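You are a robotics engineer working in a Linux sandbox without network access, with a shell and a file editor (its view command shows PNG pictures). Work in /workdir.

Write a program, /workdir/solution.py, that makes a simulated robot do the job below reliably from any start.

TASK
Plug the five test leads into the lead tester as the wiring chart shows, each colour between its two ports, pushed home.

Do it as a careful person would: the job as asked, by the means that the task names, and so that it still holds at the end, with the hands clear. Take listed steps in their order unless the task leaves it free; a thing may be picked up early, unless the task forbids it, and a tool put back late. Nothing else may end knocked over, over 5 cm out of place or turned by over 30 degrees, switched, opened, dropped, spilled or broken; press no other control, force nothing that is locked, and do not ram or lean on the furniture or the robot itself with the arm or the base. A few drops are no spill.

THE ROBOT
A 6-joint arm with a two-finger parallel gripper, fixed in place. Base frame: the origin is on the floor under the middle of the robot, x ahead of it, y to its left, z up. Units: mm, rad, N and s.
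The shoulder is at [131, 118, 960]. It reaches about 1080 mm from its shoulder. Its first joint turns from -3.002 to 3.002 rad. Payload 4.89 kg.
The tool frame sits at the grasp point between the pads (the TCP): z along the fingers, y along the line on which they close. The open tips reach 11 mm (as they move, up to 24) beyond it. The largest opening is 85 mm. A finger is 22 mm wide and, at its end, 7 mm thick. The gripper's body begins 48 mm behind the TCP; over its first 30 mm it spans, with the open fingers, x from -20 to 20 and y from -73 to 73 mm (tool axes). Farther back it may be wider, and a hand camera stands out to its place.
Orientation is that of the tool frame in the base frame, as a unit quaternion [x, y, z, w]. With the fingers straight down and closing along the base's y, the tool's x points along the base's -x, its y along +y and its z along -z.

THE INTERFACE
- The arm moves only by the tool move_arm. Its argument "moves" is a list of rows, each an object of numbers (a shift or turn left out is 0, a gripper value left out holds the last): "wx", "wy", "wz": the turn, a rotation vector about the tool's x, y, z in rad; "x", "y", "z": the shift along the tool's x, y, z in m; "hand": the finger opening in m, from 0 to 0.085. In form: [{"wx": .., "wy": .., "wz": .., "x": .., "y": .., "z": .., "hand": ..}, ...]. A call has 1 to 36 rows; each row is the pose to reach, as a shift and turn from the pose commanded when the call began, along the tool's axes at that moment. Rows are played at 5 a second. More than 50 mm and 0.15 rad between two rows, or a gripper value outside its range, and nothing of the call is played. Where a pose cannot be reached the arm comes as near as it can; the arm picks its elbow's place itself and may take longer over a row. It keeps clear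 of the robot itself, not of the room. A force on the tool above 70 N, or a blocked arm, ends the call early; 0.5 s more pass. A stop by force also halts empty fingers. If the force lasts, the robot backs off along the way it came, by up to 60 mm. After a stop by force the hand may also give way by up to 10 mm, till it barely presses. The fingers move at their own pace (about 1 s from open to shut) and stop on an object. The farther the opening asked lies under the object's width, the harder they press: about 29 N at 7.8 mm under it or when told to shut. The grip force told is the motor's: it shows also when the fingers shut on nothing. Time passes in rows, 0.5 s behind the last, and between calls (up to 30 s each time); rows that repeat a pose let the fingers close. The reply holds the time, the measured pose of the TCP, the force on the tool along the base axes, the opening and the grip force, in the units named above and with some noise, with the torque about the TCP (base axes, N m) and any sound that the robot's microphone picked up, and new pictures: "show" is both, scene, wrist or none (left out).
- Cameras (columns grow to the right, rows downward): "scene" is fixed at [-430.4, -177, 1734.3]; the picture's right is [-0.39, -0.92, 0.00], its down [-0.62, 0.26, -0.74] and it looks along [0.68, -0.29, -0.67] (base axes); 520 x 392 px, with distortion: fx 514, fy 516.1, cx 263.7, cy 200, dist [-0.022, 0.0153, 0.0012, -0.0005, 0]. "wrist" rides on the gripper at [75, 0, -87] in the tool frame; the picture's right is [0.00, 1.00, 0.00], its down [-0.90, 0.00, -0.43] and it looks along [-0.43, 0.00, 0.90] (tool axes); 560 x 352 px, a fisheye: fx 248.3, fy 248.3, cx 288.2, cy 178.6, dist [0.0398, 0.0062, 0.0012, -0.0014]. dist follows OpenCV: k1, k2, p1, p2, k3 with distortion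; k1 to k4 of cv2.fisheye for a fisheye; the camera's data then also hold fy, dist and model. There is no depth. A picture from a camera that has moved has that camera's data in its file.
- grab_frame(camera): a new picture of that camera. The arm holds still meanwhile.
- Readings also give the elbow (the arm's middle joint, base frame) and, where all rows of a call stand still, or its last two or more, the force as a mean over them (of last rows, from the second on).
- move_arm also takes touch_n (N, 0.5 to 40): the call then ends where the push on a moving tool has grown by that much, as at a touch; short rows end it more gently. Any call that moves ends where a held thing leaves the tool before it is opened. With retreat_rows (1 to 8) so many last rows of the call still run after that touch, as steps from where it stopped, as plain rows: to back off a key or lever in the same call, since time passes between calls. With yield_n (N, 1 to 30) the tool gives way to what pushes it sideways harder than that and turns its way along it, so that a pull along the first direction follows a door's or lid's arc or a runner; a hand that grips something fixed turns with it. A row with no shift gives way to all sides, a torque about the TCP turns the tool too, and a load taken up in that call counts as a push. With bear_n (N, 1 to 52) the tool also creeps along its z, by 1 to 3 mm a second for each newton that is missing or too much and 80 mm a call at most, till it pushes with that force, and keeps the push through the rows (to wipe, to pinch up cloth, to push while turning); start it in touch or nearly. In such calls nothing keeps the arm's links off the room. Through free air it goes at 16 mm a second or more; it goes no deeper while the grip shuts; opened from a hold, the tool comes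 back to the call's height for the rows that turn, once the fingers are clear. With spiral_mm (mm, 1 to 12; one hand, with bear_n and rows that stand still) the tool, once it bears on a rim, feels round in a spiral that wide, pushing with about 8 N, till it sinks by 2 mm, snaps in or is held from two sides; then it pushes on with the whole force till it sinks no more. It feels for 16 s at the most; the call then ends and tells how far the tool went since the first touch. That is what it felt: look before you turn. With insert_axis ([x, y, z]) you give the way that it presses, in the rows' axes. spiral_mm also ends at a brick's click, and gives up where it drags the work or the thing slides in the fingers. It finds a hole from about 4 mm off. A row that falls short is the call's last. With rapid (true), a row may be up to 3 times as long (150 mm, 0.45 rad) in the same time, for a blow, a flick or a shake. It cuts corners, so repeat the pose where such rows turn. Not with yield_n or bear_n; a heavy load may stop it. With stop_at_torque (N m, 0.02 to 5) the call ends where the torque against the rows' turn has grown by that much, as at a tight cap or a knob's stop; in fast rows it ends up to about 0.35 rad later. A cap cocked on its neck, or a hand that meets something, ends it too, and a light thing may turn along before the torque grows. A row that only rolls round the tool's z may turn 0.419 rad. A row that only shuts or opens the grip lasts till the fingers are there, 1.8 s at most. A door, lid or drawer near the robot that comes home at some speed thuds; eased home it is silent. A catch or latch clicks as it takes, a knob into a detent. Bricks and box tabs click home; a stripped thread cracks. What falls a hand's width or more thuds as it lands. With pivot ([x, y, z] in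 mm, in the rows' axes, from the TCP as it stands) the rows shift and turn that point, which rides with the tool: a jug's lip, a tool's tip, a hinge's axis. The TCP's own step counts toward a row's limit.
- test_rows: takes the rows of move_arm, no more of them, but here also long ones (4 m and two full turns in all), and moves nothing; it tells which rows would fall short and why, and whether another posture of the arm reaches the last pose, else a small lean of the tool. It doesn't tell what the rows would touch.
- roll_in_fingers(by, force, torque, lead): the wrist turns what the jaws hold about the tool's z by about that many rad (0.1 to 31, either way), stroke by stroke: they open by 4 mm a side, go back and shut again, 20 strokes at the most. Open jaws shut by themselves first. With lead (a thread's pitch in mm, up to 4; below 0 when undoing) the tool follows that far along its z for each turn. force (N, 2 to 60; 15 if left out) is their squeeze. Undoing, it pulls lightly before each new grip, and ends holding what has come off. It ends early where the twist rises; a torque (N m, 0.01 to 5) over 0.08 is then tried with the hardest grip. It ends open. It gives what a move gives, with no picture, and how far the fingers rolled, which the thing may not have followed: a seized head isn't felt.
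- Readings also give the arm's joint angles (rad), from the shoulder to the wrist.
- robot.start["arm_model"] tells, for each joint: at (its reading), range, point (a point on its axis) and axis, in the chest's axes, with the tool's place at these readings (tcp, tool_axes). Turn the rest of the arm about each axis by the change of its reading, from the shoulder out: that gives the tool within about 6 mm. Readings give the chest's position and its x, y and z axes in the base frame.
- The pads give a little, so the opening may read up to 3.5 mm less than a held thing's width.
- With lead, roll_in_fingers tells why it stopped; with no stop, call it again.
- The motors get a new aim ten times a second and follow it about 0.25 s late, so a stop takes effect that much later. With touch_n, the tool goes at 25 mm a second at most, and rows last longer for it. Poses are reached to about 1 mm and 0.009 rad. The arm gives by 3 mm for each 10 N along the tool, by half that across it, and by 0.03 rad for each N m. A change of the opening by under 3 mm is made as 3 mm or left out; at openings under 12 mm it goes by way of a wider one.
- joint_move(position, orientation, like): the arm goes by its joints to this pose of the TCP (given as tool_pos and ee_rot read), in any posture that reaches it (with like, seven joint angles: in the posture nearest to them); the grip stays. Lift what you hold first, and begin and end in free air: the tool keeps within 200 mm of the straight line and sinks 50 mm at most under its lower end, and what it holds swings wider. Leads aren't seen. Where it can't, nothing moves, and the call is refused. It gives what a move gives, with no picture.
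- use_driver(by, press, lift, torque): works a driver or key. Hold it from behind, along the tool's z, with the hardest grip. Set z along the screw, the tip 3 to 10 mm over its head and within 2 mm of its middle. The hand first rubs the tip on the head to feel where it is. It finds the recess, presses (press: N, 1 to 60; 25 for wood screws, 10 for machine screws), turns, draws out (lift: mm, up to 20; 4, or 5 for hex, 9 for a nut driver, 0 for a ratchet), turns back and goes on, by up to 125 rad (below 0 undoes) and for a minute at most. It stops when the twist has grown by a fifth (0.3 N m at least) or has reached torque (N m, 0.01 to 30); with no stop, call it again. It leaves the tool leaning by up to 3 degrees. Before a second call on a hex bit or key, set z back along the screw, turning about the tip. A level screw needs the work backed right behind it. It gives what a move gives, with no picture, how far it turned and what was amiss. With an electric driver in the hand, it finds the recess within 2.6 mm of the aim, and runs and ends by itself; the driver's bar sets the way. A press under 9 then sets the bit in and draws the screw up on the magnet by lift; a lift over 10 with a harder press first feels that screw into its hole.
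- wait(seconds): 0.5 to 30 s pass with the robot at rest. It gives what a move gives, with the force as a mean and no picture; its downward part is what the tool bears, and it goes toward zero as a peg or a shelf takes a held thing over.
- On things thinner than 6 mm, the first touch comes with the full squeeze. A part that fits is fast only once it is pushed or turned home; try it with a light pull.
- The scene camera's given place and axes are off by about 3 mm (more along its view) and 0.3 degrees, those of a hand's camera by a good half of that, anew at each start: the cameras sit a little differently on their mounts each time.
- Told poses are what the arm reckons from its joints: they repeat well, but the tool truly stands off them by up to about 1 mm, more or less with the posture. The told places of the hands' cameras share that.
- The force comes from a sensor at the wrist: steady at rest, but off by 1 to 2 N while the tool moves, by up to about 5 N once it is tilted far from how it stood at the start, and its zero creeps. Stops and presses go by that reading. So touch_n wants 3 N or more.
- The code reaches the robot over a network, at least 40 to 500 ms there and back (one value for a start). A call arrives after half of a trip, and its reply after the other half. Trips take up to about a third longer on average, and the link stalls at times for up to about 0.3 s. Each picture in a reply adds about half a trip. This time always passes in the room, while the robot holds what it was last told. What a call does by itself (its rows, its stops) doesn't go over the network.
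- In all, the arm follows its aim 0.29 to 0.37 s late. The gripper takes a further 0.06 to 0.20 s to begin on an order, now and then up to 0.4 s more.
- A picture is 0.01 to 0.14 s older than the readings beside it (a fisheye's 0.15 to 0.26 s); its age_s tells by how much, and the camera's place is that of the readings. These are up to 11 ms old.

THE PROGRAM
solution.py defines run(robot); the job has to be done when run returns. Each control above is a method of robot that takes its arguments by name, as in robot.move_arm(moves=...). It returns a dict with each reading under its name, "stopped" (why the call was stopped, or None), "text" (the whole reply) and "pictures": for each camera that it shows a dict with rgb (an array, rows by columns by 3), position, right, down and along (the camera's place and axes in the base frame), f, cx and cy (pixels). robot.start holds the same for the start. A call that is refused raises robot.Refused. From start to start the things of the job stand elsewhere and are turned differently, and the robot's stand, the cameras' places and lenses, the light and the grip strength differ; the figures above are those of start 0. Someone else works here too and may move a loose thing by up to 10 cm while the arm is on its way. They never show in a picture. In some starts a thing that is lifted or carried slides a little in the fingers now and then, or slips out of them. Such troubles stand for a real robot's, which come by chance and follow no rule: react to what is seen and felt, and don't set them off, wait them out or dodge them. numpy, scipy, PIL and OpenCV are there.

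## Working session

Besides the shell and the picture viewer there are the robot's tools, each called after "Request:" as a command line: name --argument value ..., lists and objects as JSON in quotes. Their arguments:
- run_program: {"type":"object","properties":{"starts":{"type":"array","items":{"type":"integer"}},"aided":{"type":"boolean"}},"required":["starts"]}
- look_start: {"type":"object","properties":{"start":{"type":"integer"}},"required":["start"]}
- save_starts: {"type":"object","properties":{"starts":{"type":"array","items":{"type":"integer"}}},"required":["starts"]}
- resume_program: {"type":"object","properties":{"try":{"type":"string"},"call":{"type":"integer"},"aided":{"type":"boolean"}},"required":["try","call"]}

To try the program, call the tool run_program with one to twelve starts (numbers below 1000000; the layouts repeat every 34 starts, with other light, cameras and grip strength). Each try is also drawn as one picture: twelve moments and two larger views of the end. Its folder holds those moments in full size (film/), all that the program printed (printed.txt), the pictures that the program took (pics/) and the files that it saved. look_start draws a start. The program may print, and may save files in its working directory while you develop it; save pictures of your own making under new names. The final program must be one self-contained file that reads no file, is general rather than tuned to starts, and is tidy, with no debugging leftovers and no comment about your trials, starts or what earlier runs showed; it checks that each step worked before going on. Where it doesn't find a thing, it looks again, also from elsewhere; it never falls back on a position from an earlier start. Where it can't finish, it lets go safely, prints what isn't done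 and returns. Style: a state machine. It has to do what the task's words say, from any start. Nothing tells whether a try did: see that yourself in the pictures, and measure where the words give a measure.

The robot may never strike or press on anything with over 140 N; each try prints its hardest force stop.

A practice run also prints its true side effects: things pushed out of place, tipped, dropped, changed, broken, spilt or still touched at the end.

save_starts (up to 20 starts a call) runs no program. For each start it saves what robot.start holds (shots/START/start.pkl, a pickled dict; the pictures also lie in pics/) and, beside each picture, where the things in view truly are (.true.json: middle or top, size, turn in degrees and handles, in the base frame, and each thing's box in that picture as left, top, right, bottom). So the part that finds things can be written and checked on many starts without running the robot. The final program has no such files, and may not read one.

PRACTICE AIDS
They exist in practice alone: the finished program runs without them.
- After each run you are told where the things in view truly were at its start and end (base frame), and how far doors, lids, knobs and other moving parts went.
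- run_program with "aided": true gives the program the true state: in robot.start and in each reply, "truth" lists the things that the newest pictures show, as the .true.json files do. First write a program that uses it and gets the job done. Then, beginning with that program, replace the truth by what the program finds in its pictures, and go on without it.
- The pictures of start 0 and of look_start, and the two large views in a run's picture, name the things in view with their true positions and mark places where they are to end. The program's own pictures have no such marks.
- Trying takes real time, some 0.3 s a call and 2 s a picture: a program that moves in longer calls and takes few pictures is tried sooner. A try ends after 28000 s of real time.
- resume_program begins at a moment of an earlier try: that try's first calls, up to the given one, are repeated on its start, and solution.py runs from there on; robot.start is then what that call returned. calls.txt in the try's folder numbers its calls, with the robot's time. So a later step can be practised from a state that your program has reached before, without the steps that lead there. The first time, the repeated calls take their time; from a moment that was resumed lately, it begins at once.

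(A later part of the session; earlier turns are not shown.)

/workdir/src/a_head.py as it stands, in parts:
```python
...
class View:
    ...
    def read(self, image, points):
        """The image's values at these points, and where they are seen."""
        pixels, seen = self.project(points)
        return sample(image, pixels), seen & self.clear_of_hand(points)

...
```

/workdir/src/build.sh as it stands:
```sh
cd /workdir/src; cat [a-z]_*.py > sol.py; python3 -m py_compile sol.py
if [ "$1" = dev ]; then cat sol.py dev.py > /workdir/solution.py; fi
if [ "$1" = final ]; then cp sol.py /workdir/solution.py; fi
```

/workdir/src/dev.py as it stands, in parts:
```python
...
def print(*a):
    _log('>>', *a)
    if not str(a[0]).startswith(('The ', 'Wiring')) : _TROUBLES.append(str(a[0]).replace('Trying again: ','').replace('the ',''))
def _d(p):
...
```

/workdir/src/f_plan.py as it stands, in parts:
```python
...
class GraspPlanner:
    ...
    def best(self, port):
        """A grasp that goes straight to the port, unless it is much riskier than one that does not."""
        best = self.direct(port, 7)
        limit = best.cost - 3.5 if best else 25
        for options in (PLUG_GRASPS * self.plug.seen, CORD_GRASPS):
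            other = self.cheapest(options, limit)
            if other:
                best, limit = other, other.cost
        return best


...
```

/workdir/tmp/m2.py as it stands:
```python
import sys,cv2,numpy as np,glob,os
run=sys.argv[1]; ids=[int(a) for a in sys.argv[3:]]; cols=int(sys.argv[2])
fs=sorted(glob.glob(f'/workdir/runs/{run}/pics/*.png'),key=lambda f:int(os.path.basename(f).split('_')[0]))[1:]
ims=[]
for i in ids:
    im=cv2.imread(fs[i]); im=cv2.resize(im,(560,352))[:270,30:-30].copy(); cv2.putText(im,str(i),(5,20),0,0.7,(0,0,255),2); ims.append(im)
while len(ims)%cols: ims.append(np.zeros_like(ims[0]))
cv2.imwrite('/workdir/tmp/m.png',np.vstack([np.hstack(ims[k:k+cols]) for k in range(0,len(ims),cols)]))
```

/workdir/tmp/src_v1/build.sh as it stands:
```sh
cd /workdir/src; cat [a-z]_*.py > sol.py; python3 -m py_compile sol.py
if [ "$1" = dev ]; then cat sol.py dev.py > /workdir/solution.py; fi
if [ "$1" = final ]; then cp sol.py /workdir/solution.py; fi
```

```bash
cd /workdir/src; sed -i 's/for options in (PLUG_GRASPS \* self.plug.seen, CORD_GRASPS):/for options in (PLUG_GRASPS if self.plug.seen else [], CORD_GRASPS):/' f_plan.py; sh build.sh dev; cd ../tmp; python3 t_plan2.py
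```

```text
next green [ 26.34 -69.16 -35.87] 4 1.1s
   blue [ 155.21 -207.71  -36.09] 0.0s (np.float64(0.3), True, 7.5, 27, None, array([ 166.52, -205.55,  -12.26]), 9, np.float64(0.17), array([ 1.7 ,  0.4 , 10.15]))
next red [ 30.91  59.2  -33.88] 3 0.1s
   red [ 30.91  59.2  -33.88] 0.5s (np.float64(5.8), True, 10.5, 27, array([-12.12,   7.  ,   0.  ]), array([ 52.23,  50.18, -11.64]), -23, np.float64(0.51), array([ 6.17, -2.62, 11.86]))
next black [ 38.66 179.59 -33.2 ] C 0.2s
   black [ 38.66 179.59 -33.2 ] 0.1s (np.float64(1.6), True, 7.5, 23, array([-6.06,  3.5 ,  0.  ]), array([ 53.47, 174.12, -11.24]), -18, np.float64(0.36), array([ 4.39, -1.76, 12.56]))
next yellow [ 53.31 104.9  -29.79] B 0.1s
   red [ 53.67  75.34 -33.34] 0.4s (np.float64(1.5), False, -4, 27, None, array([ 53.19,  68.83, -10.17]), 43, np.float64(-0.04), array([ 1.15, -1.79, 11.15]))
next yellow [ 34.47 109.88 -29.43] B 0.1s
   yellow [ 34.47 109.88 -29.43] 0.4s (np.float64(2.5), True, 7.5, 27, array([  7.  , -12.12,   0.  ]), array([ 42.3 , 108.97, -10.18]), -18, np.float64(0.04), array([ 1.16,  1.39, 19.22]))
next black [ 22.94 169.39 -30.94] C 0.1s
   red [ 13.47  14.13 -32.36] 0.5s (np.float64(4.1), False, 98, 17, array([-6.06,  3.5 ,  0.  ]), array([ 53.76,  95.35, -16.  ]), 22, np.float64(-0.0), array([ 0.  ,  0.  , 15.25]))
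```

```bash
cd /workdir/src; git add -A >/dev/null; git -c user.name=x -c user.email=x@x commit -qm v2
```

```text
bash: git: command not found
bash: git: command not found
```

Request:
run_program --starts '[0,1,3,8]' --aided true

```text
start 0: the program ran to its end; ended at 740 s after 244 calls; force stops 0; side effects: none; picture: runs/011_start0/film.png
truly, at the start (base frame, mm): yellow test lead middle [453.0, -448.0, 743.0]; yellow lead plug middle [531.0, -541.0, 746.0], turned -151.0 degrees; yellow lead plug middle [491.0, -563.0, 746.0], turned -151.0 degrees; blue test lead middle [591.0, -413.0, 743.0]; blue lead plug middle [632.0, -527.0, 746.0], turned -171.0 degrees; blue lead plug middle [586.0, -534.0, 746.0], turned -171.0 degrees; red test lead middle [315.0, -522.0, 743.0]; red lead plug middle [363.0, -634.0, 746.0], turned -168.0 degrees; red lead plug middle [318.0, -644.0, 746.0], turned -168.0 degrees; green test lead middle [510.0, -537.0, 745.0]; green lead plug middle [541.0, -653.0, 746.0], turned -177.0 degrees; green lead plug middle [495.0, -655.0, 746.0], turned -177.0 degrees; black test lead middle [226.0, -538.0, 743.0]; black lead plug middle [259.0, -655.0, 746.0], turned -175.0 degrees; black lead plug middle [213.0, -659.0, 746.0], turned -175.0 degrees
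truly, at the end (base frame, mm): yellow test lead middle [478.0, -593.0, 772.0]; yellow lead plug middle [349.0, -673.0, 780.0], turned -180.0 degrees; yellow lead plug middle [633.0, -672.0, 780.0], turned -180.0 degrees; blue test lead middle [430.0, -609.0, 771.0]; blue lead plug middle [261.0, -672.0, 780.0], turned 179.0 degrees; blue lead plug middle [589.0, -673.0, 780.0], turned 180.0 degrees; red test lead middle [442.0, -589.0, 765.0]; red lead plug middle [545.0, -673.0, 780.0], turned -180.0 degrees; red lead plug middle [393.0, -672.0, 780.0], turned 180.0 degrees; green test lead middle [365.0, -586.0, 768.0]; green lead plug middle [217.0, -673.0, 780.0], turned 180.0 degrees; green lead plug middle [501.0, -673.0, 780.0], turned -180.0 degrees; black test lead middle [386.0, -571.0, 757.0]; black lead plug middle [305.0, -673.0, 780.0], turned 180.0 degrees; black lead plug middle [457.0, -672.0, 780.0], turned 180.0 degrees; wiring chart middle [416.0, -913.0, 873.0], turned 180.0 degrees
Trying again:; Trying again:; All five leads are plugged in.
survey 13 take 12 align 12 push 11 park 2 press 1 pics 101 cpu 53

start 1: the program ran to its end; ended at 598 s after 210 calls; force stops 0; side effects: none; picture: runs/011_start1/film.png
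truly, at the start (base frame, mm): yellow test lead middle [554.0, -546.0, 743.0]; yellow lead plug middle [593.0, -662.0, 746.0], turned -172.0 degrees; yellow lead plug middle [547.0, -668.0, 746.0], turned -172.0 degrees; blue test lead middle [677.0, -477.0, 743.0]; blue lead plug middle [667.0, -599.0, 746.0], turned 164.0 degrees; blue lead plug middle [622.0, -586.0, 746.0], turned 164.0 degrees; red test lead middle [359.0, -533.0, 744.0]; red lead plug middle [376.0, -647.0, 746.0], turned 179.0 degrees; red lead plug middle [341.0, -657.0, 746.0], turned -180.0 degrees; green test lead middle [425.0, -552.0, 744.0]; green lead plug middle [489.0, -659.0, 746.0], turned -161.0 degrees; green lead plug middle [444.0, -669.0, 746.0], turned -161.0 degrees; black test lead middle [195.0, -588.0, 743.0]; black lead plug middle [260.0, -690.0, 746.0], turned -158.0 degrees; black lead plug middle [217.0, -708.0, 746.0], turned -158.0 degrees; blue clip tub middle [35.0, -512.0, 751.0], turned 180.0 degrees
truly, at the end (base frame, mm): yellow test lead middle [533.0, -663.0, 770.0]; yellow lead plug middle [399.0, -723.0, 780.0], turned 180.0 degrees; yellow lead plug middle [683.0, -722.0, 780.0], turned -179.0 degrees; blue test lead middle [481.0, -665.0, 777.0]; blue lead plug middle [311.0, -723.0, 780.0], turned 180.0 degrees; blue lead plug middle [639.0, -722.0, 780.0], turned -180.0 degrees; red test lead middle [464.0, -652.0, 764.0]; red lead plug middle [443.0, -722.0, 780.0], turned 180.0 degrees; red lead plug middle [595.0, -722.0, 781.0], turned -180.0 degrees; green test lead middle [413.0, -647.0, 763.0]; green lead plug middle [268.0, -722.0, 780.0], turned 177.0 degrees; green lead plug middle [551.0, -723.0, 780.0], turned -180.0 degrees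; black test lead middle [427.0, -620.0, 765.0]; black lead plug middle [355.0, -723.0, 780.0], turned 180.0 degrees; black lead plug middle [507.0, -723.0, 780.0], turned -180.0 degrees; wiring chart middle [483.0, -946.0, 873.0], turned -178.0 degrees
Trying again:; Trying again:; All five leads are plugged in.
survey 13 take 12 align 12 push 10 park 1 press 0 pics 94 cpu 51

start 3: the program ran to its end; ended at 1872 s after 662 calls; force stops 0; side effects: none; picture: runs/011_start3/film.png
truly, at the start (base frame, mm): yellow test lead middle [420.0, -479.0, 744.0]; yellow lead plug middle [485.0, -568.0, 746.0], turned -160.0 degrees; yellow lead plug middle [457.0, -604.0, 746.0], turned -159.0 degrees; blue test lead middle [609.0, -445.0, 743.0]; blue lead plug middle [641.0, -563.0, 746.0], turned -176.0 degrees; blue lead plug middle [595.0, -566.0, 746.0], turned -176.0 degrees; red test lead middle [316.0, -441.0, 757.0]; red lead plug middle [271.0, -548.0, 747.0], turned 41.0 degrees; red lead plug middle [234.0, -531.0, 747.0], turned -121.0 degrees; green test lead middle [365.0, -492.0, 743.0]; green lead plug middle [372.0, -613.0, 746.0], turned 179.0 degrees; green lead plug middle [330.0, -608.0, 746.0], turned 173.0 degrees; black test lead middle [189.0, -447.0, 743.0]; black lead plug middle [154.0, -564.0, 746.0], turned 153.0 degrees; black lead plug middle [113.0, -542.0, 746.0], turned 153.0 degrees; red lock tub middle [10.0, -452.0, 751.0], turned 180.0 degrees
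truly, at the end (base frame, mm): yellow test lead middle [508.0, -517.0, 759.0]; yellow lead plug middle [563.0, -443.0, 749.0], turned 55.0 degrees; yellow lead plug middle [582.0, -621.0, 780.0], turned -176.0 degrees; blue test lead middle [384.0, -551.0, 776.0]; blue lead plug middle [211.0, -622.0, 780.0], turned 179.0 degrees; blue lead plug middle [539.0, -623.0, 780.0], turned -180.0 degrees; red test lead middle [408.0, -524.0, 760.0]; red lead plug middle [343.0, -623.0, 780.0], turned 180.0 degrees; red lead plug middle [494.0, -622.0, 780.0], turned -178.0 degrees; green test lead middle [340.0, -562.0, 757.0]; green lead plug middle [169.0, -619.0, 780.0], turned 173.0 degrees; green lead plug middle [451.0, -622.0, 780.0], turned -180.0 degrees; black test lead middle [339.0, -510.0, 759.0]; black lead plug middle [407.0, -622.0, 780.0], turned -180.0 degrees; black lead plug middle [255.0, -623.0, 780.0], turned 180.0 degrees; wiring chart middle [432.0, -857.0, 873.0], turned -176.0 degrees
Trying again:; Trying again:; Trying again:; Trying again:; Trying again:; Trying again:; Trying again:; Trying again:; Trying again:; Port 2 has lost its plug.; Trying again:; Trying again:; Trying again:; Trying again:; Trying again:; Trying again:; Trying again:; Trying again:; Trying again:; Trying again:; Trying again:; Trying again:; Trying again:; Trying again:; Trying again:; Trying again:; Trying again:; Trying again:; Trying again:; Trying again:; Trying again:; Trying again:; Trying again:; Trying again:; Trying again:; Not done: yellow to B
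survey 46 take 41 align 10 push 10 park 27 press 1 pics 310 cpu 133

start 8: the program ran to its end; ended at 626 s after 198 calls; force stops 0; side effects: none; picture: runs/011_start8/film.png
truly, at the start (base frame, mm): yellow test lead middle [611.0, -449.0, 743.0]; yellow lead plug middle [586.0, -569.0, 746.0], turned 157.0 degrees; yellow lead plug middle [544.0, -551.0, 746.0], turned 157.0 degrees; blue test lead middle [712.0, -506.0, 743.0]; blue lead plug middle [687.0, -625.0, 746.0], turned 157.0 degrees; blue lead plug middle [644.0, -607.0, 746.0], turned 157.0 degrees; red test lead middle [425.0, -544.0, 746.0]; red lead plug middle [399.0, -661.0, 746.0], turned 156.0 degrees; red lead plug middle [357.0, -642.0, 746.0], turned 156.0 degrees; green test lead middle [455.0, -458.0, 743.0]; green lead plug middle [475.0, -571.0, 746.0], turned -169.0 degrees; green lead plug middle [430.0, -580.0, 746.0], turned -169.0 degrees; black test lead middle [408.0, -398.0, 742.0]; black lead plug middle [422.0, -519.0, 746.0], turned 176.0 degrees; black lead plug middle [376.0, -515.0, 746.0], turned 176.0 degrees; red lock tub middle [110.0, -502.0, 751.0], turned 180.0 degrees
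truly, at the end (base frame, mm): yellow test lead middle [539.0, -579.0, 762.0]; yellow lead plug middle [683.0, -673.0, 780.0], turned -180.0 degrees; yellow lead plug middle [399.0, -673.0, 780.0], turned 180.0 degrees; blue test lead middle [474.0, -604.0, 768.0]; blue lead plug middle [311.0, -673.0, 780.0], turned 180.0 degrees; blue lead plug middle [639.0, -672.0, 780.0], turned -180.0 degrees; red test lead middle [470.0, -605.0, 760.0]; red lead plug middle [595.0, -673.0, 780.0], turned -180.0 degrees; red lead plug middle [443.0, -673.0, 780.0], turned 180.0 degrees; green test lead middle [420.0, -609.0, 764.0]; green lead plug middle [267.0, -672.0, 780.0], turned 178.0 degrees; green lead plug middle [551.0, -673.0, 780.0], turned 180.0 degrees; black test lead middle [433.0, -559.0, 761.0]; black lead plug middle [507.0, -672.0, 780.0], turned 180.0 degrees; black lead plug middle [355.0, -672.0, 780.0], turned 180.0 degrees; wiring chart middle [506.0, -913.0, 873.0], turned -177.0 degrees
Trying again:; Trying again:; All five leads are plugged in.
survey 13 take 12 align 10 push 10 park 1 press 0 pics 92 cpu 54
```

```bash
cd /workdir; sed -i "s/_TROUBLES.append(str(a\[0\])/_TROUBLES.append(' '.join(a)/" src/dev.py; cat > tmp/tr.py <<'E'
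import sys,re
# prints the rounds that went wrong (or all with -a); -v adds the calls
run=sys.argv[1]; L=open(f'/workdir/runs/{run}/log.txt').read().split('== survey')
most=int(sys.argv[3]) if len(sys.argv)>3 else 99; verbose='v' in sys.argv[2]; n=0
for k,r in enumerate(L[1:],1):
    bad='Trying again' in r or 'pop' in r or 'lost' in r or r.count('== align')>1 or r.count('== push')>1 or 'thud' in r
    if not(bad or 'a' in sys.argv[2]): continue
    n+=1
    if n>most: break
    print(f'--- round {k}'); after=False
    for l in r.split('\n'):
        if l.startswith('== take'): after=True
        if l.startswith('      plug') or l.startswith('>>') or (bad and 'fit_held' in l) or (bad and 'truth-est' in l) or 'pop' in l or 'thud' in l or (verbose and after and (l.startswith('   #') or l.startswith('=='))):
            print(re.sub(r' +',' ',l).replace('stopped in row','row').replace('[ ','[').replace(' ]',']')[:190])
E
python3 tmp/tr.py 011_start3 a 22; grep ports runs/011_start3/log.txt | tail -2
```

```text
--- round 1
 plug blue >2 q0.77 [65.5 -219.9 -34.] h5 p-0.6 r-2 | cost 0.0 direct True behind 7.5 open 27 entry None tool [78.2 -218.5 -11.7] h4 p-13.2 r-1 PIC 9
>> The blue plug is in port 2.
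--- round 2
 plug yellow >1 q0.82 [28.2 -81.9 -33.8] h21 p-1.3 r0 | cost 0.0 direct True behind 7.5 open 27 entry None tool [40.2 -77.3 -12.] h21 p-13.9 r0 PIC 16
>> The yellow plug is in port 1.
--- round 3
 plug green >4 q0.83 [33.4 44.2 -33.5] h-29 p-0.3 r3 | cost 0.0 direct True behind 7.5 open 27 entry None tool [44. 37.6 -11.7] h-29 p-12.9 r1 PIC 23
>> The green plug is in port 4.
--- round 4
 plug green >E q0.83 [27.9 0.9 -33.6] h-36 p-0.5 r2 | cost 1.2 direct True behind 10.5 open 23 entry None tool [42.8 -10.7 -11.3] h-36 p-20.5 r1 PIC 30
>> The green plug is in port E.
--- round 5
 plug yellow >B q0.62 [35.9 -164.7 -30.6] h52 p-1.0 r70 | cost 2.9 direct False behind 13 open 27 entry [-7. 12.] tool [47.3 -149.8 -9.8] h27 p-13.5 r-7 PIC 37
>> Trying again: the yellow plug was laid down to be taken afresh
--- round 6
 plug black >5 q0.69 [68.7 221. -34.8] h-28 p0.9 r2 | cost 0.0 direct True behind 7.5 open 27 entry None tool [79.4 215. -11.9] h-27 p-11.7 r1 PIC 43
>> The black plug is in port 5.
--- round 7
 plug red >A q0.62 [78. 101.1 -32.6] h-45 p0.3 r5 | cost 1.7 direct True behind 7.5 open 27 entry [18. -11.] tool [83.3 94.5 -12.6] h-45 p-2.5 r3 PIC 50
>> The red plug is in port A.
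--- round 8
 plug red >3 q0.83 [93.9 132.8 -33.1] h-28 p0.3 r2 | cost 0.0 direct True behind 7.5 open 27 entry None tool [104.5 126.9 -11.9] h-27 p-12.3 r1 PIC 57
>> The red plug is in port 3.
--- round 9
 plug black >C q0.69 [104.4 193.1 -33.5] h-63 p1.9 r-0 | cost 0.0 direct True behind 7.5 open 27 entry None tool [109.7 183. -12.3] h-63 p-10.7 r-0 PIC 64
>> The black plug is in port C.
--- round 10
 plug blue >D q0.86 [67.6 -267.6 -33.] h19 p-0.6 r-1 | cost 0.0 direct True behind 7.5 open 27 entry None tool [79.3 -263.3 -11.9] h19 p-13.2 r-0 PIC 71
>> The blue plug is in port D.
--- round 11
>> Trying again: the yellow plug is not where it was seen
--- round 12
 plug yellow >B q0.00 [58.3 -192.2 -31.1] h126 p-1.3 r56 | cost 5.9 direct False behind 153 open 17 entry None tool [76.5 -65. 4.7] h-45 p0.0 r0 PIC 90
>> Trying again: the fingers shut on something else
--- round 13
 plug yellow >B q0.00 [56.6 -191.4 -33.2] h136 p-6.1 r-10 | cost 6.1 direct False behind 53 open 17 entry [-10. 18.] tool [58.8 -151.2 -9.5] h27 p-14.3 r0 PIC 99
>> Trying again: the fingers shut on something else
--- round 14
 plug yellow >B q0.00 [66.8 -192.3 -31.8] h125 p-1.1 r53 | cost 3.1 direct False behind 83 open 17 entry None tool [82.6 -128.3 8.9] h83 p-14.3 r0 PIC 108
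>> Trying again: the yellow plug was laid down to be taken afresh
--- round 15
>> Trying again: no way to take the yellow plug
--- round 16
>> Trying again: no way to take the yellow plug
--- round 17
 plug yellow >B q0.00 [65. -190.7 -35.] h101 p30.4 r-88 | cost 5.4 direct False behind 68 open 17 entry None tool [89.7 -144.6 14.1] h55 p-13.9 r15 PIC 135
>> Trying again: the plug was caught or slipped on its way up
--- round 18
 plug yellow >B q0.00 [63.7 -185.9 -29.7] h146 p-17.6 r65 | cost 5.7 direct False behind 53 open 17 entry [-10. 18.] tool [67.5 -147.1 -8.] h25 p-14.3 r0 PIC 144
 #276 t777.0 [79.9 -142. 87.1] F [-0.6 0.5 -1.] w 44.7 0.1 heard: pop 
>> Trying again: the fingers shut on something else
--- round 19
>> Port 2 has lost its plug.
 plug blue >2 q0.50 [55.5 -171.5 -27.5] h38 p15.3 r-54 | cost 2.6 direct False behind 83 open 17 entry None tool [115.8 -121.3 2.7] h75 p0.0 r0 PIC 153
>> Trying again: the blue plug was laid down to be taken afresh
--- round 20
 plug blue >2 q0.83 [204.9 77.3 -33.6] h35 p-0.0 r-1 | cost 0.0 direct True behind 7.5 open 27 entry None tool [215. 84.5 -12.] h35 p-12.6 r-1 PIC 159
>> The blue plug is in port 2.
--- round 21
 plug yellow >B q0.77 [75.1 -190.4 -25.] h82 p33.2 r30 | cost 3.3 direct False behind -12 open 27 entry None tool [77.6 -205.1 -9.7] h103 p14.2 r7 PIC 166
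>> Trying again: the yellow plug was laid down to be taken afresh
--- round 22
 plug yellow >B q0.72 [91.3 -186.1 -26.5] h28 p22.2 r50 | cost 2.6 direct False behind 53 open 13 entry None tool [111.7 -150.5 3.2] h-62 p0.0 r0 PIC 172
>> Trying again: the yellow plug was laid down to be taken afresh
      ports 1:1.1/0.74 2:-0.2/0.71 3:-0.0/0.74 4:-0.3/0.68 5:-0.5/0.65 A:-0.2/0.66 C:-0.6/0.55 D:-0.5/0.61 E:1.8/0.47
      ports 1:1.1/0.74 2:-0.2/0.71 3:-0.0/0.74 4:-0.3/0.68 5:-0.5/0.65 A:-0.2/0.66 C:-0.6/0.55 D:-0.5/0.61 E:1.8/0.47
```

```bash
cd /workdir; for s in 0 1 8; do echo "#### $s"; python3 tmp/tr.py 011_start$s v;  grep ports runs/011_start$s/log.txt | tail -3; done
```

```text
#### 0
--- round 9
 plug red >3 q0.78 [29. 63.9 -33.6] h-33 p-0.0 r2 | cost 6.0 direct True behind 13 open 23 entry [0. 7.] tool [51. 51.6 -11.3] h-23 p-28.7 r1 PIC 65
== take (call 142)
 #143 t454.6 [74.9 47.3 37.6] F [0.6 -2.4 -0.2] w 0.0 21.1 
 #144 t458.1 [57.1 48.6 0.7] F [1.3 -2. 0.] w 0.0 21.5 
 #145 t459.8 [57.2 48.7 0.7] F [1.7 -1.5 -0.2] w 22.7 0.0 
 #146 t461.7 [51.7 51.8 -9.9] F [1.4 -1.7 0.8] w 22.7 0.0 row 4: TOUCH; the commanded pose now li
 #147 t462.8 [51.1 51.3 -9.4] F [2. -1.6 0.3] w 22.7 0.0 
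 #148 t464.5 [51. 51.3 -9.1] F [1.2 -1.9 0.3] w 15.1 28.3 
 #149 t467.6 [61.8 53.4 22.4] F [0.7 -1.5 0.1] w 15.1 29.0 
== carry (call 149)
 #150 t477.8 [95.3 -120.4 73.8] F [0.9 -2. -0.8] w 15.1 28.2 
== align (call 150)
 #151 t479.7 [63.6 -131.1 31.1] F [0.9 -2.5 -0.2] w 15.1 28.4 PIC 66 
 fit_held q0.29 moved [-2.55 1.47 0.03 0.03 -0.99 0.]
 held [-10.4 0. 33.6] h0 p-28.7 r0 depth -20.2 truth-est [-0.98 0.42 2.39] pitch 0 est -0.1
== align (call 151)
 #152 t481.0 [66. -134.4 28.] F [0.8 -1.6 0.2] w 15.1 28.9 
 #153 t485.2 [45.7 -134.5 28.1] F [1.3 -1.7 -0.3] w 15.1 28.5 row 17: TOUCH; the commanded pose now l
 #154 t486.9 [65.6 -130.3 31.7] F [0.4 -1.9 -0.4] w 15.1 28.8 PIC 67 
 fit_held q0.31 moved [0.01 0.58 -0.13 -0.02 -1.76 0.02]
 held [-12.3 -0.6 34.8] h-0 p-30.5 r-0 depth -20.3 truth-est [1.19 -0.79 3.06] pitch 0 est 1.9
== push (call 154)
 #155 t489.1 [50.4 -121.7 23.8] F [0.7 -2.1 -0.1] w 15.1 28.6 
 #156 t491.9 [45.1 -122. 24.] F [1.1 -2.1 0.2] w 15.1 28.4 row 10: TOUCH; the commanded pose now l
 #157 t494.1 [42.5 -122.1 24.3] F [20.5 -0.1 1.8] w 15.1 29.1 
 #158 t495.6 [42.9 -122. 22.3] F [20.7 -0.8 4.5] w 15.1 28.5 
 #159 t497.5 [38.3 -121.7 27.5] F [23.8 -0.9 3.] w 15.7 29.1 
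 #160 t498.8 [38.6 -121.9 26.5] F [22.9 -0.8 2.6] w 15.7 28.9 
 #161 t500.3 [38.3 -122.1 25.] F [26.6 1.1 5.8] w 15.7 29.0 
 #162 t501.8 [37.7 -121.3 24.4] F [27. -1.3 3.2] w 15.1 29.1 
 #163 t503.4 [37.3 -122.3 24.3] F [27.5 3.4 3.7] w 15.7 28.3 
 #164 t505.9 [61.2 -121.5 24.8] F [-0.2 -2.5 0.3] w 15.1 29.2 
== align (call 164)
 #165 t507.5 [68.8 -134.5 27.6] F [-0.5 -1.8 0.3] w 15.1 29.3 
 #166 t513.2 [38.4 -134.5 27.1] F [1.9 -1.9 -1.] w 15.1 28.7 row 22: TOUCH; the commanded pose now l
 #167 t514.9 [58.6 -131.2 30.5] F [0.7 -2.5 -0.4] w 15.1 28.5 PIC 68 
 fit_held q0.54 moved [-0.03 0.7 0.35 0.11 -2.84 -0.19]
 held [-5.9 -1.3 30.6] h0 p-33.4 r0 depth -20.3 truth-est [1.24 -1.68 2.01] pitch 3 est 3.0
== push (call 167)
 #168 t517.1 [43.9 -121.8 23.4] F [1. -3. 0.3] w 15.1 28.2 
 #169 t520.2 [37.1 -122.8 23.6] F [2.6 -3. -0.2] w 15.1 29.1 row 12: TOUCH; the commanded pose now l
 #170 t522.3 [30.2 -121.7 23.4] F [9. -5.8 -0.4] w 15.1 28.8 heard: snap 
 #171 t523.9 [29.4 -121.9 23.3] F [17.3 -4. 1.1] w 15.1 28.4 
 #172 t525.4 [29.6 -121.9 23.] F [4.3 -4.9 -0.7] w 15.1 28.9 
== release (call 172)
 #173 t527.5 [29.6 -121.8 23.1] F [0.9 -3.4 -0.1] w 24.8 0.0 
 #174 t531.4 [57. -120.7 86.6] F [0.8 -3. -0.3] w 24.8 0.1 
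>> The red plug is in port 3.
--- round 10
 plug yellow >B q0.66 [14.2 -14. -33.3] h-55 p1.0 r2 | cost 4.5 direct False behind 133 open 13 entry [7. 0.] tool [77.3 -115.3 -0.8] h81 p0.0 r0 PIC 74
== take (call 180)
 #181 t551.9 [84. -115.4 54.7] F [-0.1 -0.2 0.1] w 0.0 22.9 
 #182 t555.4 [77.2 -115.4 12.9] F [0.3 0.2 -0.5] w 0.0 23.1 
 #183 t557.2 [77.2 -115.4 13.1] F [0.3 0.2 -0.4] w 12.7 0.0 
 #184 t558.9 [77.1 -115.2 -0.6] F [0.5 0.1 0.6] w 12.7 0.1 
 #185 t560.6 [77.2 -115.2 -0.7] F [0.5 -0. 0.5] w 2.4 29.3 
 #186 t564.3 [99. -116.1 33.9] F [-1.9 -0.7 -0.9] w 2.4 28.8 
== park (call 186)
 #187 t567.4 [126.8 -140.4 35.9] F [-3.3 -1.9 -1.7] w 2.4 29.2 row 6: TOUCH; the commanded pose now li
 #188 t569.7 [125.5 -140.8 36.] F [-0.3 0.3 -0.6] w 12.7 0.2 
 #189 t572.8 [127. -140. 81.5] F [-1.4 0.3 -1.1] w 12.7 0.4 row 6: TOUCH; the commanded pose now li
 #190 t575.7 [139.1 -149.3 51.6] F [-0.1 0.2 -0.] w 44.8 0.1 
 #191 t578.3 [127. -140.8 87.7] F [-0.3 -0.5 0.3] w 44.8 0.1 
>> Trying again: the yellow plug was laid down to be taken afresh
--- round 11
 plug yellow >B q0.66 [14.9 -36.4 -32.9] h-51 p-0.1 r-0 | cost 4.2 direct False behind 178 open 17 entry None tool [135.3 -66.2 -16.] h-82 p0.0 r0 PIC 80
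== take (call 197)
 #198 t599.8 [135.6 -66.1 37.] F [0.5 0.1 0.2] w 17.3 0.0 
 #199 t603.6 [135.3 -66.4 -12.2] F [0.6 0.1 1.4] w 17.3 0.0 row 14: TOUCH; the commanded pose now l
 #200 t604.7 [135.5 -65.4 -12.3] F [0.3 -0.2 0.7] w 17.3 0.0 
 #201 t606.4 [135.7 -65.4 -11.2] F [0.6 -0.7 0.5] w 3.2 29.0 
 #202 t610.6 [168.4 -66. 22.8] F [-0. 0.1 0.3] w 3.2 28.8 
== park (call 202)
 #203 t618.7 [262.1 -181.8 11.6] F [-1.4 0.2 0.3] w 3.2 29.0 
 #204 t620.8 [262.5 -181. -10.8] F [-3.1 0.8 1.7] w 3.2 28.3 
 #205 t622.3 [262.2 -180.9 -10.7] F [-1. 0.3 1.1] w 17.3 0.1 
 #206 t627.1 [262.5 -181.1 86.8] F [0.3 0.5 0.6] w 17.3 0.1 
>> Trying again: the yellow plug was laid down to be taken afresh
      ports 1:1.2/0.72 2:-0.5/0.77 3:-0.6/0.69 4:-0.7/0.75 5:-0.8/0.68 A:-0.7/0.78 B:-0.8/0.79 C:-1.0/0.72 D:-1.1/0.77 E:-1.4/0.71
      ports 1:1.2/0.63 2:-0.9/0.70 3:-1.1/0.69 4:-1.3/0.70 5:-1.4/0.69 A:-1.4/0.76 B:-1.4/0.72 C:-1.6/0.75 D:-1.5/0.75 E:-1.7/0.71
      ports 1:-0.9/0.77 2:-1.0/0.77 3:-1.1/0.78 4:-1.2/0.80 5:-1.3/0.74 A:-1.3/0.83 B:-1.4/0.79 C:-1.4/0.78 D:-1.4/0.76 E:-1.7/0.68
#### 1
--- round 6
 plug green >E q0.84 [23.6 -24.5 -33.7] h-26 p0.6 r3 | cost 3.8 direct True behind 10.5 open 27 entry None tool [44.4 -33. -11.1] h-16 p-28.0 r2 PIC 44
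== take (call 89)
 #90 t248.6 [68.8 -41.9 37.8] F [0.7 -0.2 -0.] w 26.7 0.1 
 #91 t252.1 [44. -33. -11.2] F [0.2 -0.3 0.8] w 26.7 0.1 
 #92 t253.8 [44. -33. -10.9] F [0.6 -0. 1.1] w 15.3 34.4 
 #93 t256.5 [54.9 -37.3 21.2] F [0.6 -0.3 -0.7] w 15.3 34.6 
== carry (call 93)
 #94 t269.6 [93. 207.7 80.4] F [0.4 -0.7 -0.1] w 15.3 34.9 
== align (call 94)
 #95 t271.5 [61.3 197.2 29.] F [-0.1 -0.6 0.1] w 15.3 34.5 PIC 45 
 fit_held q0.31 moved [-0.9 -0.18 0.06 0.06 -0.46 0.09]
 held [-8.7 0. 30.5] h0 p-28.7 r0 depth -19.8 truth-est [-3.1 0.14 0.46] pitch -1 est -0.2
== align (call 95)
 #96 t272.5 [63.5 193.8 26.5] F [-0.1 -0.9 0.3] w 15.3 34.5 
 #97 t276.3 [42.4 194. 26.9] F [1.7 -0. 0.2] w 15.3 34.8 row 16: TOUCH; the commanded pose now l
 #98 t277.6 [61.5 197.1 29.2] F [0.6 -0.1 0.] w 15.3 34.2 PIC 46 
 fit_held q0.35 moved [0.01 0.37 0.28 -0.17 -1. -0.26]
 held [-9.7 -0.4 30.7] h0 p-29.7 r-0 depth -19.3 truth-est [-2.5 -0.1 0.16] pitch 0 est 1.3
== push (call 98)
 #99 t279.4 [46.8 207.6 21.4] F [0.7 -0.4 0.] w 15.3 34.8 
 #100 t283.2 [32.6 207.8 22.1] F [1.6 -0.2 -0.3] w 15.3 34.8 heard: snap row 16: TOUCH; the commanded pose now l
== release (call 100)
 #101 t284.5 [32.3 207.7 21.3] F [0.7 -0.1 -0.2] w 24.9 0.1 
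 #102 t288.1 [57.5 207.2 86.8] F [0.5 -0. -0.5] w 24.9 0.0 
>> The green plug is in port E.
--- round 7
 plug red >3 q0.66 [43.6 181.9 -33.4] h-29 p1.0 r3 | cost 1.7 direct True behind 7.5 open 27 entry [-21. 0.] tool [53.7 175.7 -11.8] h-29 p-11.6 r1 PIC 52
== take (call 108)
 #109 t306.9 [41.8 169.4 41.2] F [0.2 -0.3 -0.4] w 0.0 24.5 
 #110 t311.0 [55.8 174.1 1.3] F [-0.5 -0.2 -0.5] w 0.0 25.2 
 #111 t312.4 [55.5 174. 1.1] F [-1.4 -0.3 -0.8] w 26.7 0.0 
 #112 t314.1 [53.6 175.4 -11.6] F [-0.4 -0.8 0.5] w 26.7 0.1 
 #113 t315.6 [53.7 175.4 -11.2] F [0.6 -0.3 0.5] w 14.7 35.1 
 #114 t318.3 [60.4 172.7 23.3] F [-0.1 -0. -1.4] w 14.7 34.7 
== carry (call 114)
 #115 t333.1 [82.3 -120.3 81.9] F [0. 0.4 -0.7] w 14.7 34.9 
== align (call 115)
 #116 t334.8 [50.8 -130.7 34.8] F [0.5 0.2 -0.] w 14.7 34.9 PIC 53 
 fit_held q0.35 moved [-10.89 0.16 -0.75 -0.15 -5.57 -0.92]
 held [-7.3 0. 24.1] h0 p-12.7 r0 depth -20.7 truth-est [-14.62 0.16 -0.64] pitch -1 est 0.0
== align (call 116)
 #117 t336.0 [52.2 -134.3 26.1] F [0.5 0.2 -0.2] w 14.7 35.0 
 #118 t338.6 [42.6 -134.2 26.8] F [1.6 0.5 -1.] w 14.7 35.1 row 10: TOUCH; the commanded pose now l
 #119 t340.0 [63.3 -130.4 33.1] F [0.4 -0. -0.3] w 14.7 35.2 PIC 54 
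 fit_held q0.44 moved [0.01 0.69 0.23 -0.02 1.08 -1.24]
 held [-19.5 -0.7 26.7] h1 p-11.6 r0 depth -21.1 truth-est [-2.6 -0.69 -0.16] pitch -1 est -1.0
== push (call 119)
 #120 t341.9 [45.5 -120.7 22.2] F [0.6 -0.2 -0.5] w 14.7 34.4 
 #121 t345.5 [32.9 -120.7 22.8] F [2.3 0.1 -1.3] w 14.7 35.1 heard: snap row 15: TOUCH; the commanded pose now l
== release (call 121)
 #122 t347.0 [32. -120.5 22.8] F [1.2 -0.4 -0.5] w 24.9 0.0 
 #123 t350.3 [42.4 -120. 87.2] F [0.3 -0.1 -0.2] w 24.9 0.0 
>> The red plug is in port 3.
--- round 8
 plug blue >D q0.82 [75.4 -258.9 -33.5] h44 p-0.3 r-0 | cost 0.0 direct True behind 7.5 open 27 entry None tool [84.3 -250.3 -12.1] h44 p-12.9 r-0 PIC 60
== take (call 129)
 #130 t368.0 [93.4 -241.9 41.2] F [0.3 -0. 0.1] w 27.6 0.0 
 #131 t371.5 [84.4 -250. -12.2] F [0.4 -0. -0.5] w 27.6 0.2 
 #132 t373.0 [84.3 -249.9 -12.3] F [0. 0.2 -0.4] w 14.7 34.9 
 #133 t375.7 [88.2 -245.9 21.8] F [-0.2 0.1 -0.5] w 14.7 35.5 
== carry (call 133)
 #134 t377.2 [88.5 -245.6 48.3] F [0.5 0.4 -0.3] w 0.0 28.3 row 2: the held thing left the tool; th
== lost_or_caught (call 134)
 #135 t378.9 [88.5 -245.6 48.2] F [0.3 0.1 -0.6] w 26.7 0.0 
 #136 t381.7 [96.4 -237.6 97.] F [-0. -0.3 -0.7] w 26.7 0.1 
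>> Trying again: the blue plug got away
--- round 11
 plug black >5 q0.74 [28.2 258.2 -34.2] h-46 p1.1 r2 | cost 2.3 direct False behind 68 open 17 entry None tool [73.5 208.8 -16.] h-45 p0.0 r0 PIC 80
== take (call 178)
 #179 t509.4 [73.6 208.6 33.6] F [-0.2 -0.5 -0.7] w 17.7 0.1 
 #180 t512.7 [73.2 208.6 -15.8] F [0.4 -0.5 -0.6] w 17.7 0.1 
 #181 t514.4 [73.2 208.6 -15.8] F [-0. -0.9 -0.5] w 3.3 35.1 
 #182 t517.0 [73.5 208.7 19.4] F [-0.1 -0.6 -1.5] w 3.3 34.8 
== park (call 182)
 #183 t522.3 [152.9 234.9 10.8] F [-0.2 -0.7 -0.1] w 3.3 34.9 
 #184 t524.1 [152.6 235.1 -10.9] F [0.3 -1.1 -0.2] w 3.3 34.8 
 #185 t525.6 [152.6 235.1 -10.9] F [0.5 -1. -0.3] w 17.1 0.0 
 #186 t530.2 [152.8 235.1 86.9] F [0.1 -0.7 -1.2] w 17.1 0.1 
>> Trying again: the black plug was laid down to be taken afresh
      ports 1:-1.5/0.73 2:-1.4/0.71 3:-1.4/0.68 4:-1.4/0.72 A:-1.4/0.73 B:-1.4/0.76 C:-1.5/0.70 D:-1.5/0.75 E:-1.5/0.70
      ports 1:-1.3/0.62 2:-0.7/0.63 3:-0.8/0.60 4:-1.1/0.64 5:-1.4/0.63 A:-1.5/0.66 B:-1.2/0.64 C:-2.5/0.61 D:-2.6/0.69 E:-2.2/0.55
      ports 1:-1.8/0.70 2:-1.5/0.72 3:-1.3/0.68 4:-1.6/0.65 5:-1.7/0.66 A:-1.6/0.69 B:-1.4/0.71 C:-1.2/0.70 D:-1.3/0.73 E:-1.0/0.69
#### 8
--- round 6
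 plug black >5 q0.69 [166.1 100.5 -33.6] h-5 p-0.4 r-1 | cost 0.0 direct True behind 7.5 open 27 entry None tool [178.6 99.6 -11.9] h-6 p-13.0 r-1 PIC 44
== take (call 89)
 #90 t286.8 [191.1 98.9 40.4] F [0. -0.1 0.3] w 27.5 0.0 
 #91 t290.5 [178.1 99.7 -12.2] F [-0.1 0.7 1.2] w 27.5 0.2 
 #92 t292.7 [178.2 98.7 -7.9] F [1.1 -1. 7.1] w 16.7 32.8 
 #93 t294.2 [178.2 101.1 -0.9] F [2.7 8.1 11.] w 0.0 26.3 row 4: TOUCH; the commanded pose now li
 #94 t296.2 [178.3 99.6 -5.] F [1.9 0.7 3.7] w 27.2 0.3 
 #95 t300.8 [189. 97.8 82.5] F [-0.3 -0.1 -0.6] w 26.9 0.0 
>> Trying again: the plug was caught or slipped on its way up
--- round 9
 plug blue >D q0.70 [25.6 -217.4 -33.6] h32 p-0.1 r-0 | cost 3.4 direct False behind 133 open 17 entry None tool [140. -152.2 -16.] h24 p0.0 r0 PIC 64
== take (call 133)
 #134 t427.0 [140.1 -151.9 32.7] F [-0.1 -0.2 -0.2] w 16.3 0.0 
 #135 t430.6 [140. -152.6 -13.9] F [0.7 0.6 4.8] w 16.3 0.0 
 #136 t432.3 [139.8 -152.5 -14.] F [0.5 0.4 4.8] w 3.1 32.9 
 #137 t436.1 [161.3 -152.7 20.5] F [-0.3 -0.1 -1.2] w 3.1 33.1 
== park (call 137)
 #138 t441.5 [218.1 -204.7 11.] F [-0.3 -0.4 -0.1] w 3.1 32.6 
 #139 t443.6 [217.4 -205.5 -11.2] F [-0.3 0.5 0.1] w 3.1 32.8 
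 #140 t445.3 [217.4 -205.5 -11.1] F [-0.5 0.2 -0.] w 17.3 0.1 
 #141 t450.2 [217.3 -204.8 86.8] F [0.5 -0.2 -0.4] w 17.3 0.2 
>> Trying again: the blue plug was laid down to be taken afresh
      ports 1:-0.6/0.80 2:-0.6/0.74 3:-0.8/0.79 4:-0.7/0.71 5:-0.8/0.68 A:-0.7/0.70 B:-0.5/0.76 D:-0.6/0.71 E:-0.8/0.68
      ports 1:-0.8/0.78 2:-0.7/0.80 3:-0.8/0.72 4:-0.8/0.76 5:-0.9/0.66 A:-0.9/0.77 B:-0.8/0.74 C:-0.7/0.73 D:-0.8/0.80 E:-0.8/0.66
      ports 1:-1.1/0.77 2:-1.1/0.77 3:-1.2/0.75 4:-1.3/0.73 5:-1.3/0.67 A:-1.3/0.74 B:-1.4/0.73 C:-1.6/0.70 D:-1.6/0.70 E:-1.5/0.63
```

```bash
cd /workdir/tmp; python3 m2.py 011_start3 3 5 19 36 40 70 89 165 171 177 200 250 300; python3 tr.py 011_start3 a 99 | tail -n +46 | grep -v '^---\|laid down' | cut -c1-140 | sed 's/direct//; s/ tool.*//' | head -40
```

```text
 plug yellow >B q0.00 [65. -190.7 -35.] h101 p30.4 r-88 | cost 5.4  False behind 68 open 17 entry None
>> Trying again: the plug was caught or slipped on its way up
 plug yellow >B q0.00 [63.7 -185.9 -29.7] h146 p-17.6 r65 | cost 5.7  False behind 53 open 17 entry [-10. 18.]
 #276 t777.0 [79.9 -142. 87.1] F [-0.6 0.5 -1.] w 44.7 0.1 heard: pop 
>> Trying again: the fingers shut on something else
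>> Port 2 has lost its plug.
 plug blue >2 q0.50 [55.5 -171.5 -27.5] h38 p15.3 r-54 | cost 2.6  False behind 83 open 17 entry None
 plug blue >2 q0.83 [204.9 77.3 -33.6] h35 p-0.0 r-1 | cost 0.0  True behind 7.5 open 27 entry None
>> The blue plug is in port 2.
 plug yellow >B q0.77 [75.1 -190.4 -25.] h82 p33.2 r30 | cost 3.3  False behind -12 open 27 entry None
 plug yellow >B q0.72 [91.3 -186.1 -26.5] h28 p22.2 r50 | cost 2.6  False behind 53 open 13 entry None
 plug yellow >B q0.72 [144.8 -225.7 -32.7] h59 p-0.3 r88 | cost 0.0  False behind 4 open 27 entry None
 plug yellow >B q0.78 [188.2 -201.1 -32.8] h72 p-1.2 r-89 | cost 0.0  False behind 4 open 27 entry None
 plug yellow >B q0.83 [114.2 -207. -30.1] h-12 p0.0 r-64 | cost 0.3  False behind -4 open 27 entry None
 plug yellow >B q0.71 [148.9 -205.4 -30.4] h4 p-1.2 r-73 | cost 0.6  False behind -4 open 27 entry None
 plug yellow >B q0.76 [120.9 -194.2 -29.1] h-9 p7.6 r-50 | cost 1.3  False behind -4 open 27 entry [0. 0.]
 plug yellow >B q0.70 [155.9 -180.4 -30.4] h22 p-1.3 r-67 | cost 0.8  False behind -4 open 27 entry None
 plug yellow >B q0.77 [123. -194.2 -28.7] h-5 p-1.3 r-57 | cost 2.3  False behind 53 open 17 entry None
 plug yellow >B q0.73 [149.8 -215.3 -29.7] h25 p-1.0 r-65 | cost 1.9  False behind 4 open 27 entry None
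 plug yellow >B q0.74 [177.6 -174.8 -29.9] h48 p-0.9 r-61 | cost 0.7  False behind -4 open 27 entry None
 plug yellow >B q0.78 [191.2 -190.2 -29.7] h45 p-0.9 r-58 | cost 1.6  False behind 4 open 27 entry None
 plug yellow >B q0.80 [178.1 -174.9 -29.8] h45 p-1.1 r-56 | cost 2.4  False behind 68 open 17 entry None
 plug yellow >B q0.79 [200.8 -206.2 -30.3] h61 p-1.0 r-67 | cost 1.0  False behind -4 open 27 entry None
 plug yellow >B q0.76 [183.8 -199.8 -29.4] h54 p-1.1 r-59 | cost 1.8  False behind -4 open 27 entry None
 plug yellow >B q0.74 [61.2 -208.9 -30.6] h-35 p-0.1 r-67 | cost 0.6  False behind 4 open 27 entry None
 plug yellow >B q0.80 [116.6 -218.8 -30.] h6 p-1.2 r-60 | cost 1.4  False behind -4 open 27 entry None
 plug yellow >B q0.76 [162.5 -204.3 -30.4] h30 p-1.5 r-63 | cost 3.2  False behind -4 open 27 entry None
 plug yellow >B q0.76 [188.4 -193.2 -30.] h47 p-1.2 r-60 | cost 3.0  False behind 68 open 17 entry None
 plug yellow >B q0.77 [239.5 -186. -30.6] h63 p-1.2 r-75 | cost 0.3  False behind -4 open 27 entry None
 plug yellow >B q0.79 [225.7 -180.1 -31.2] h55 p-1.2 r-74 | cost 1.1  False behind -4 open 27 entry None
 plug yellow >B q0.77 [191.2 -197.4 -30.2] h41 p-1.6 r-63 | cost 3.5  False behind 113 open 17 entry None
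 plug yellow >B q0.72 [217.3 -196.8 -30.3] h60 p-1.6 r-65 | cost 1.7  False behind -4 open 27 entry None
 plug yellow >B q0.72 [206.2 -182.5 -29.9] h60 p-0.8 r-64 | cost 2.9  False behind 4 open 21 entry None
>> Not done: yellow to B
```

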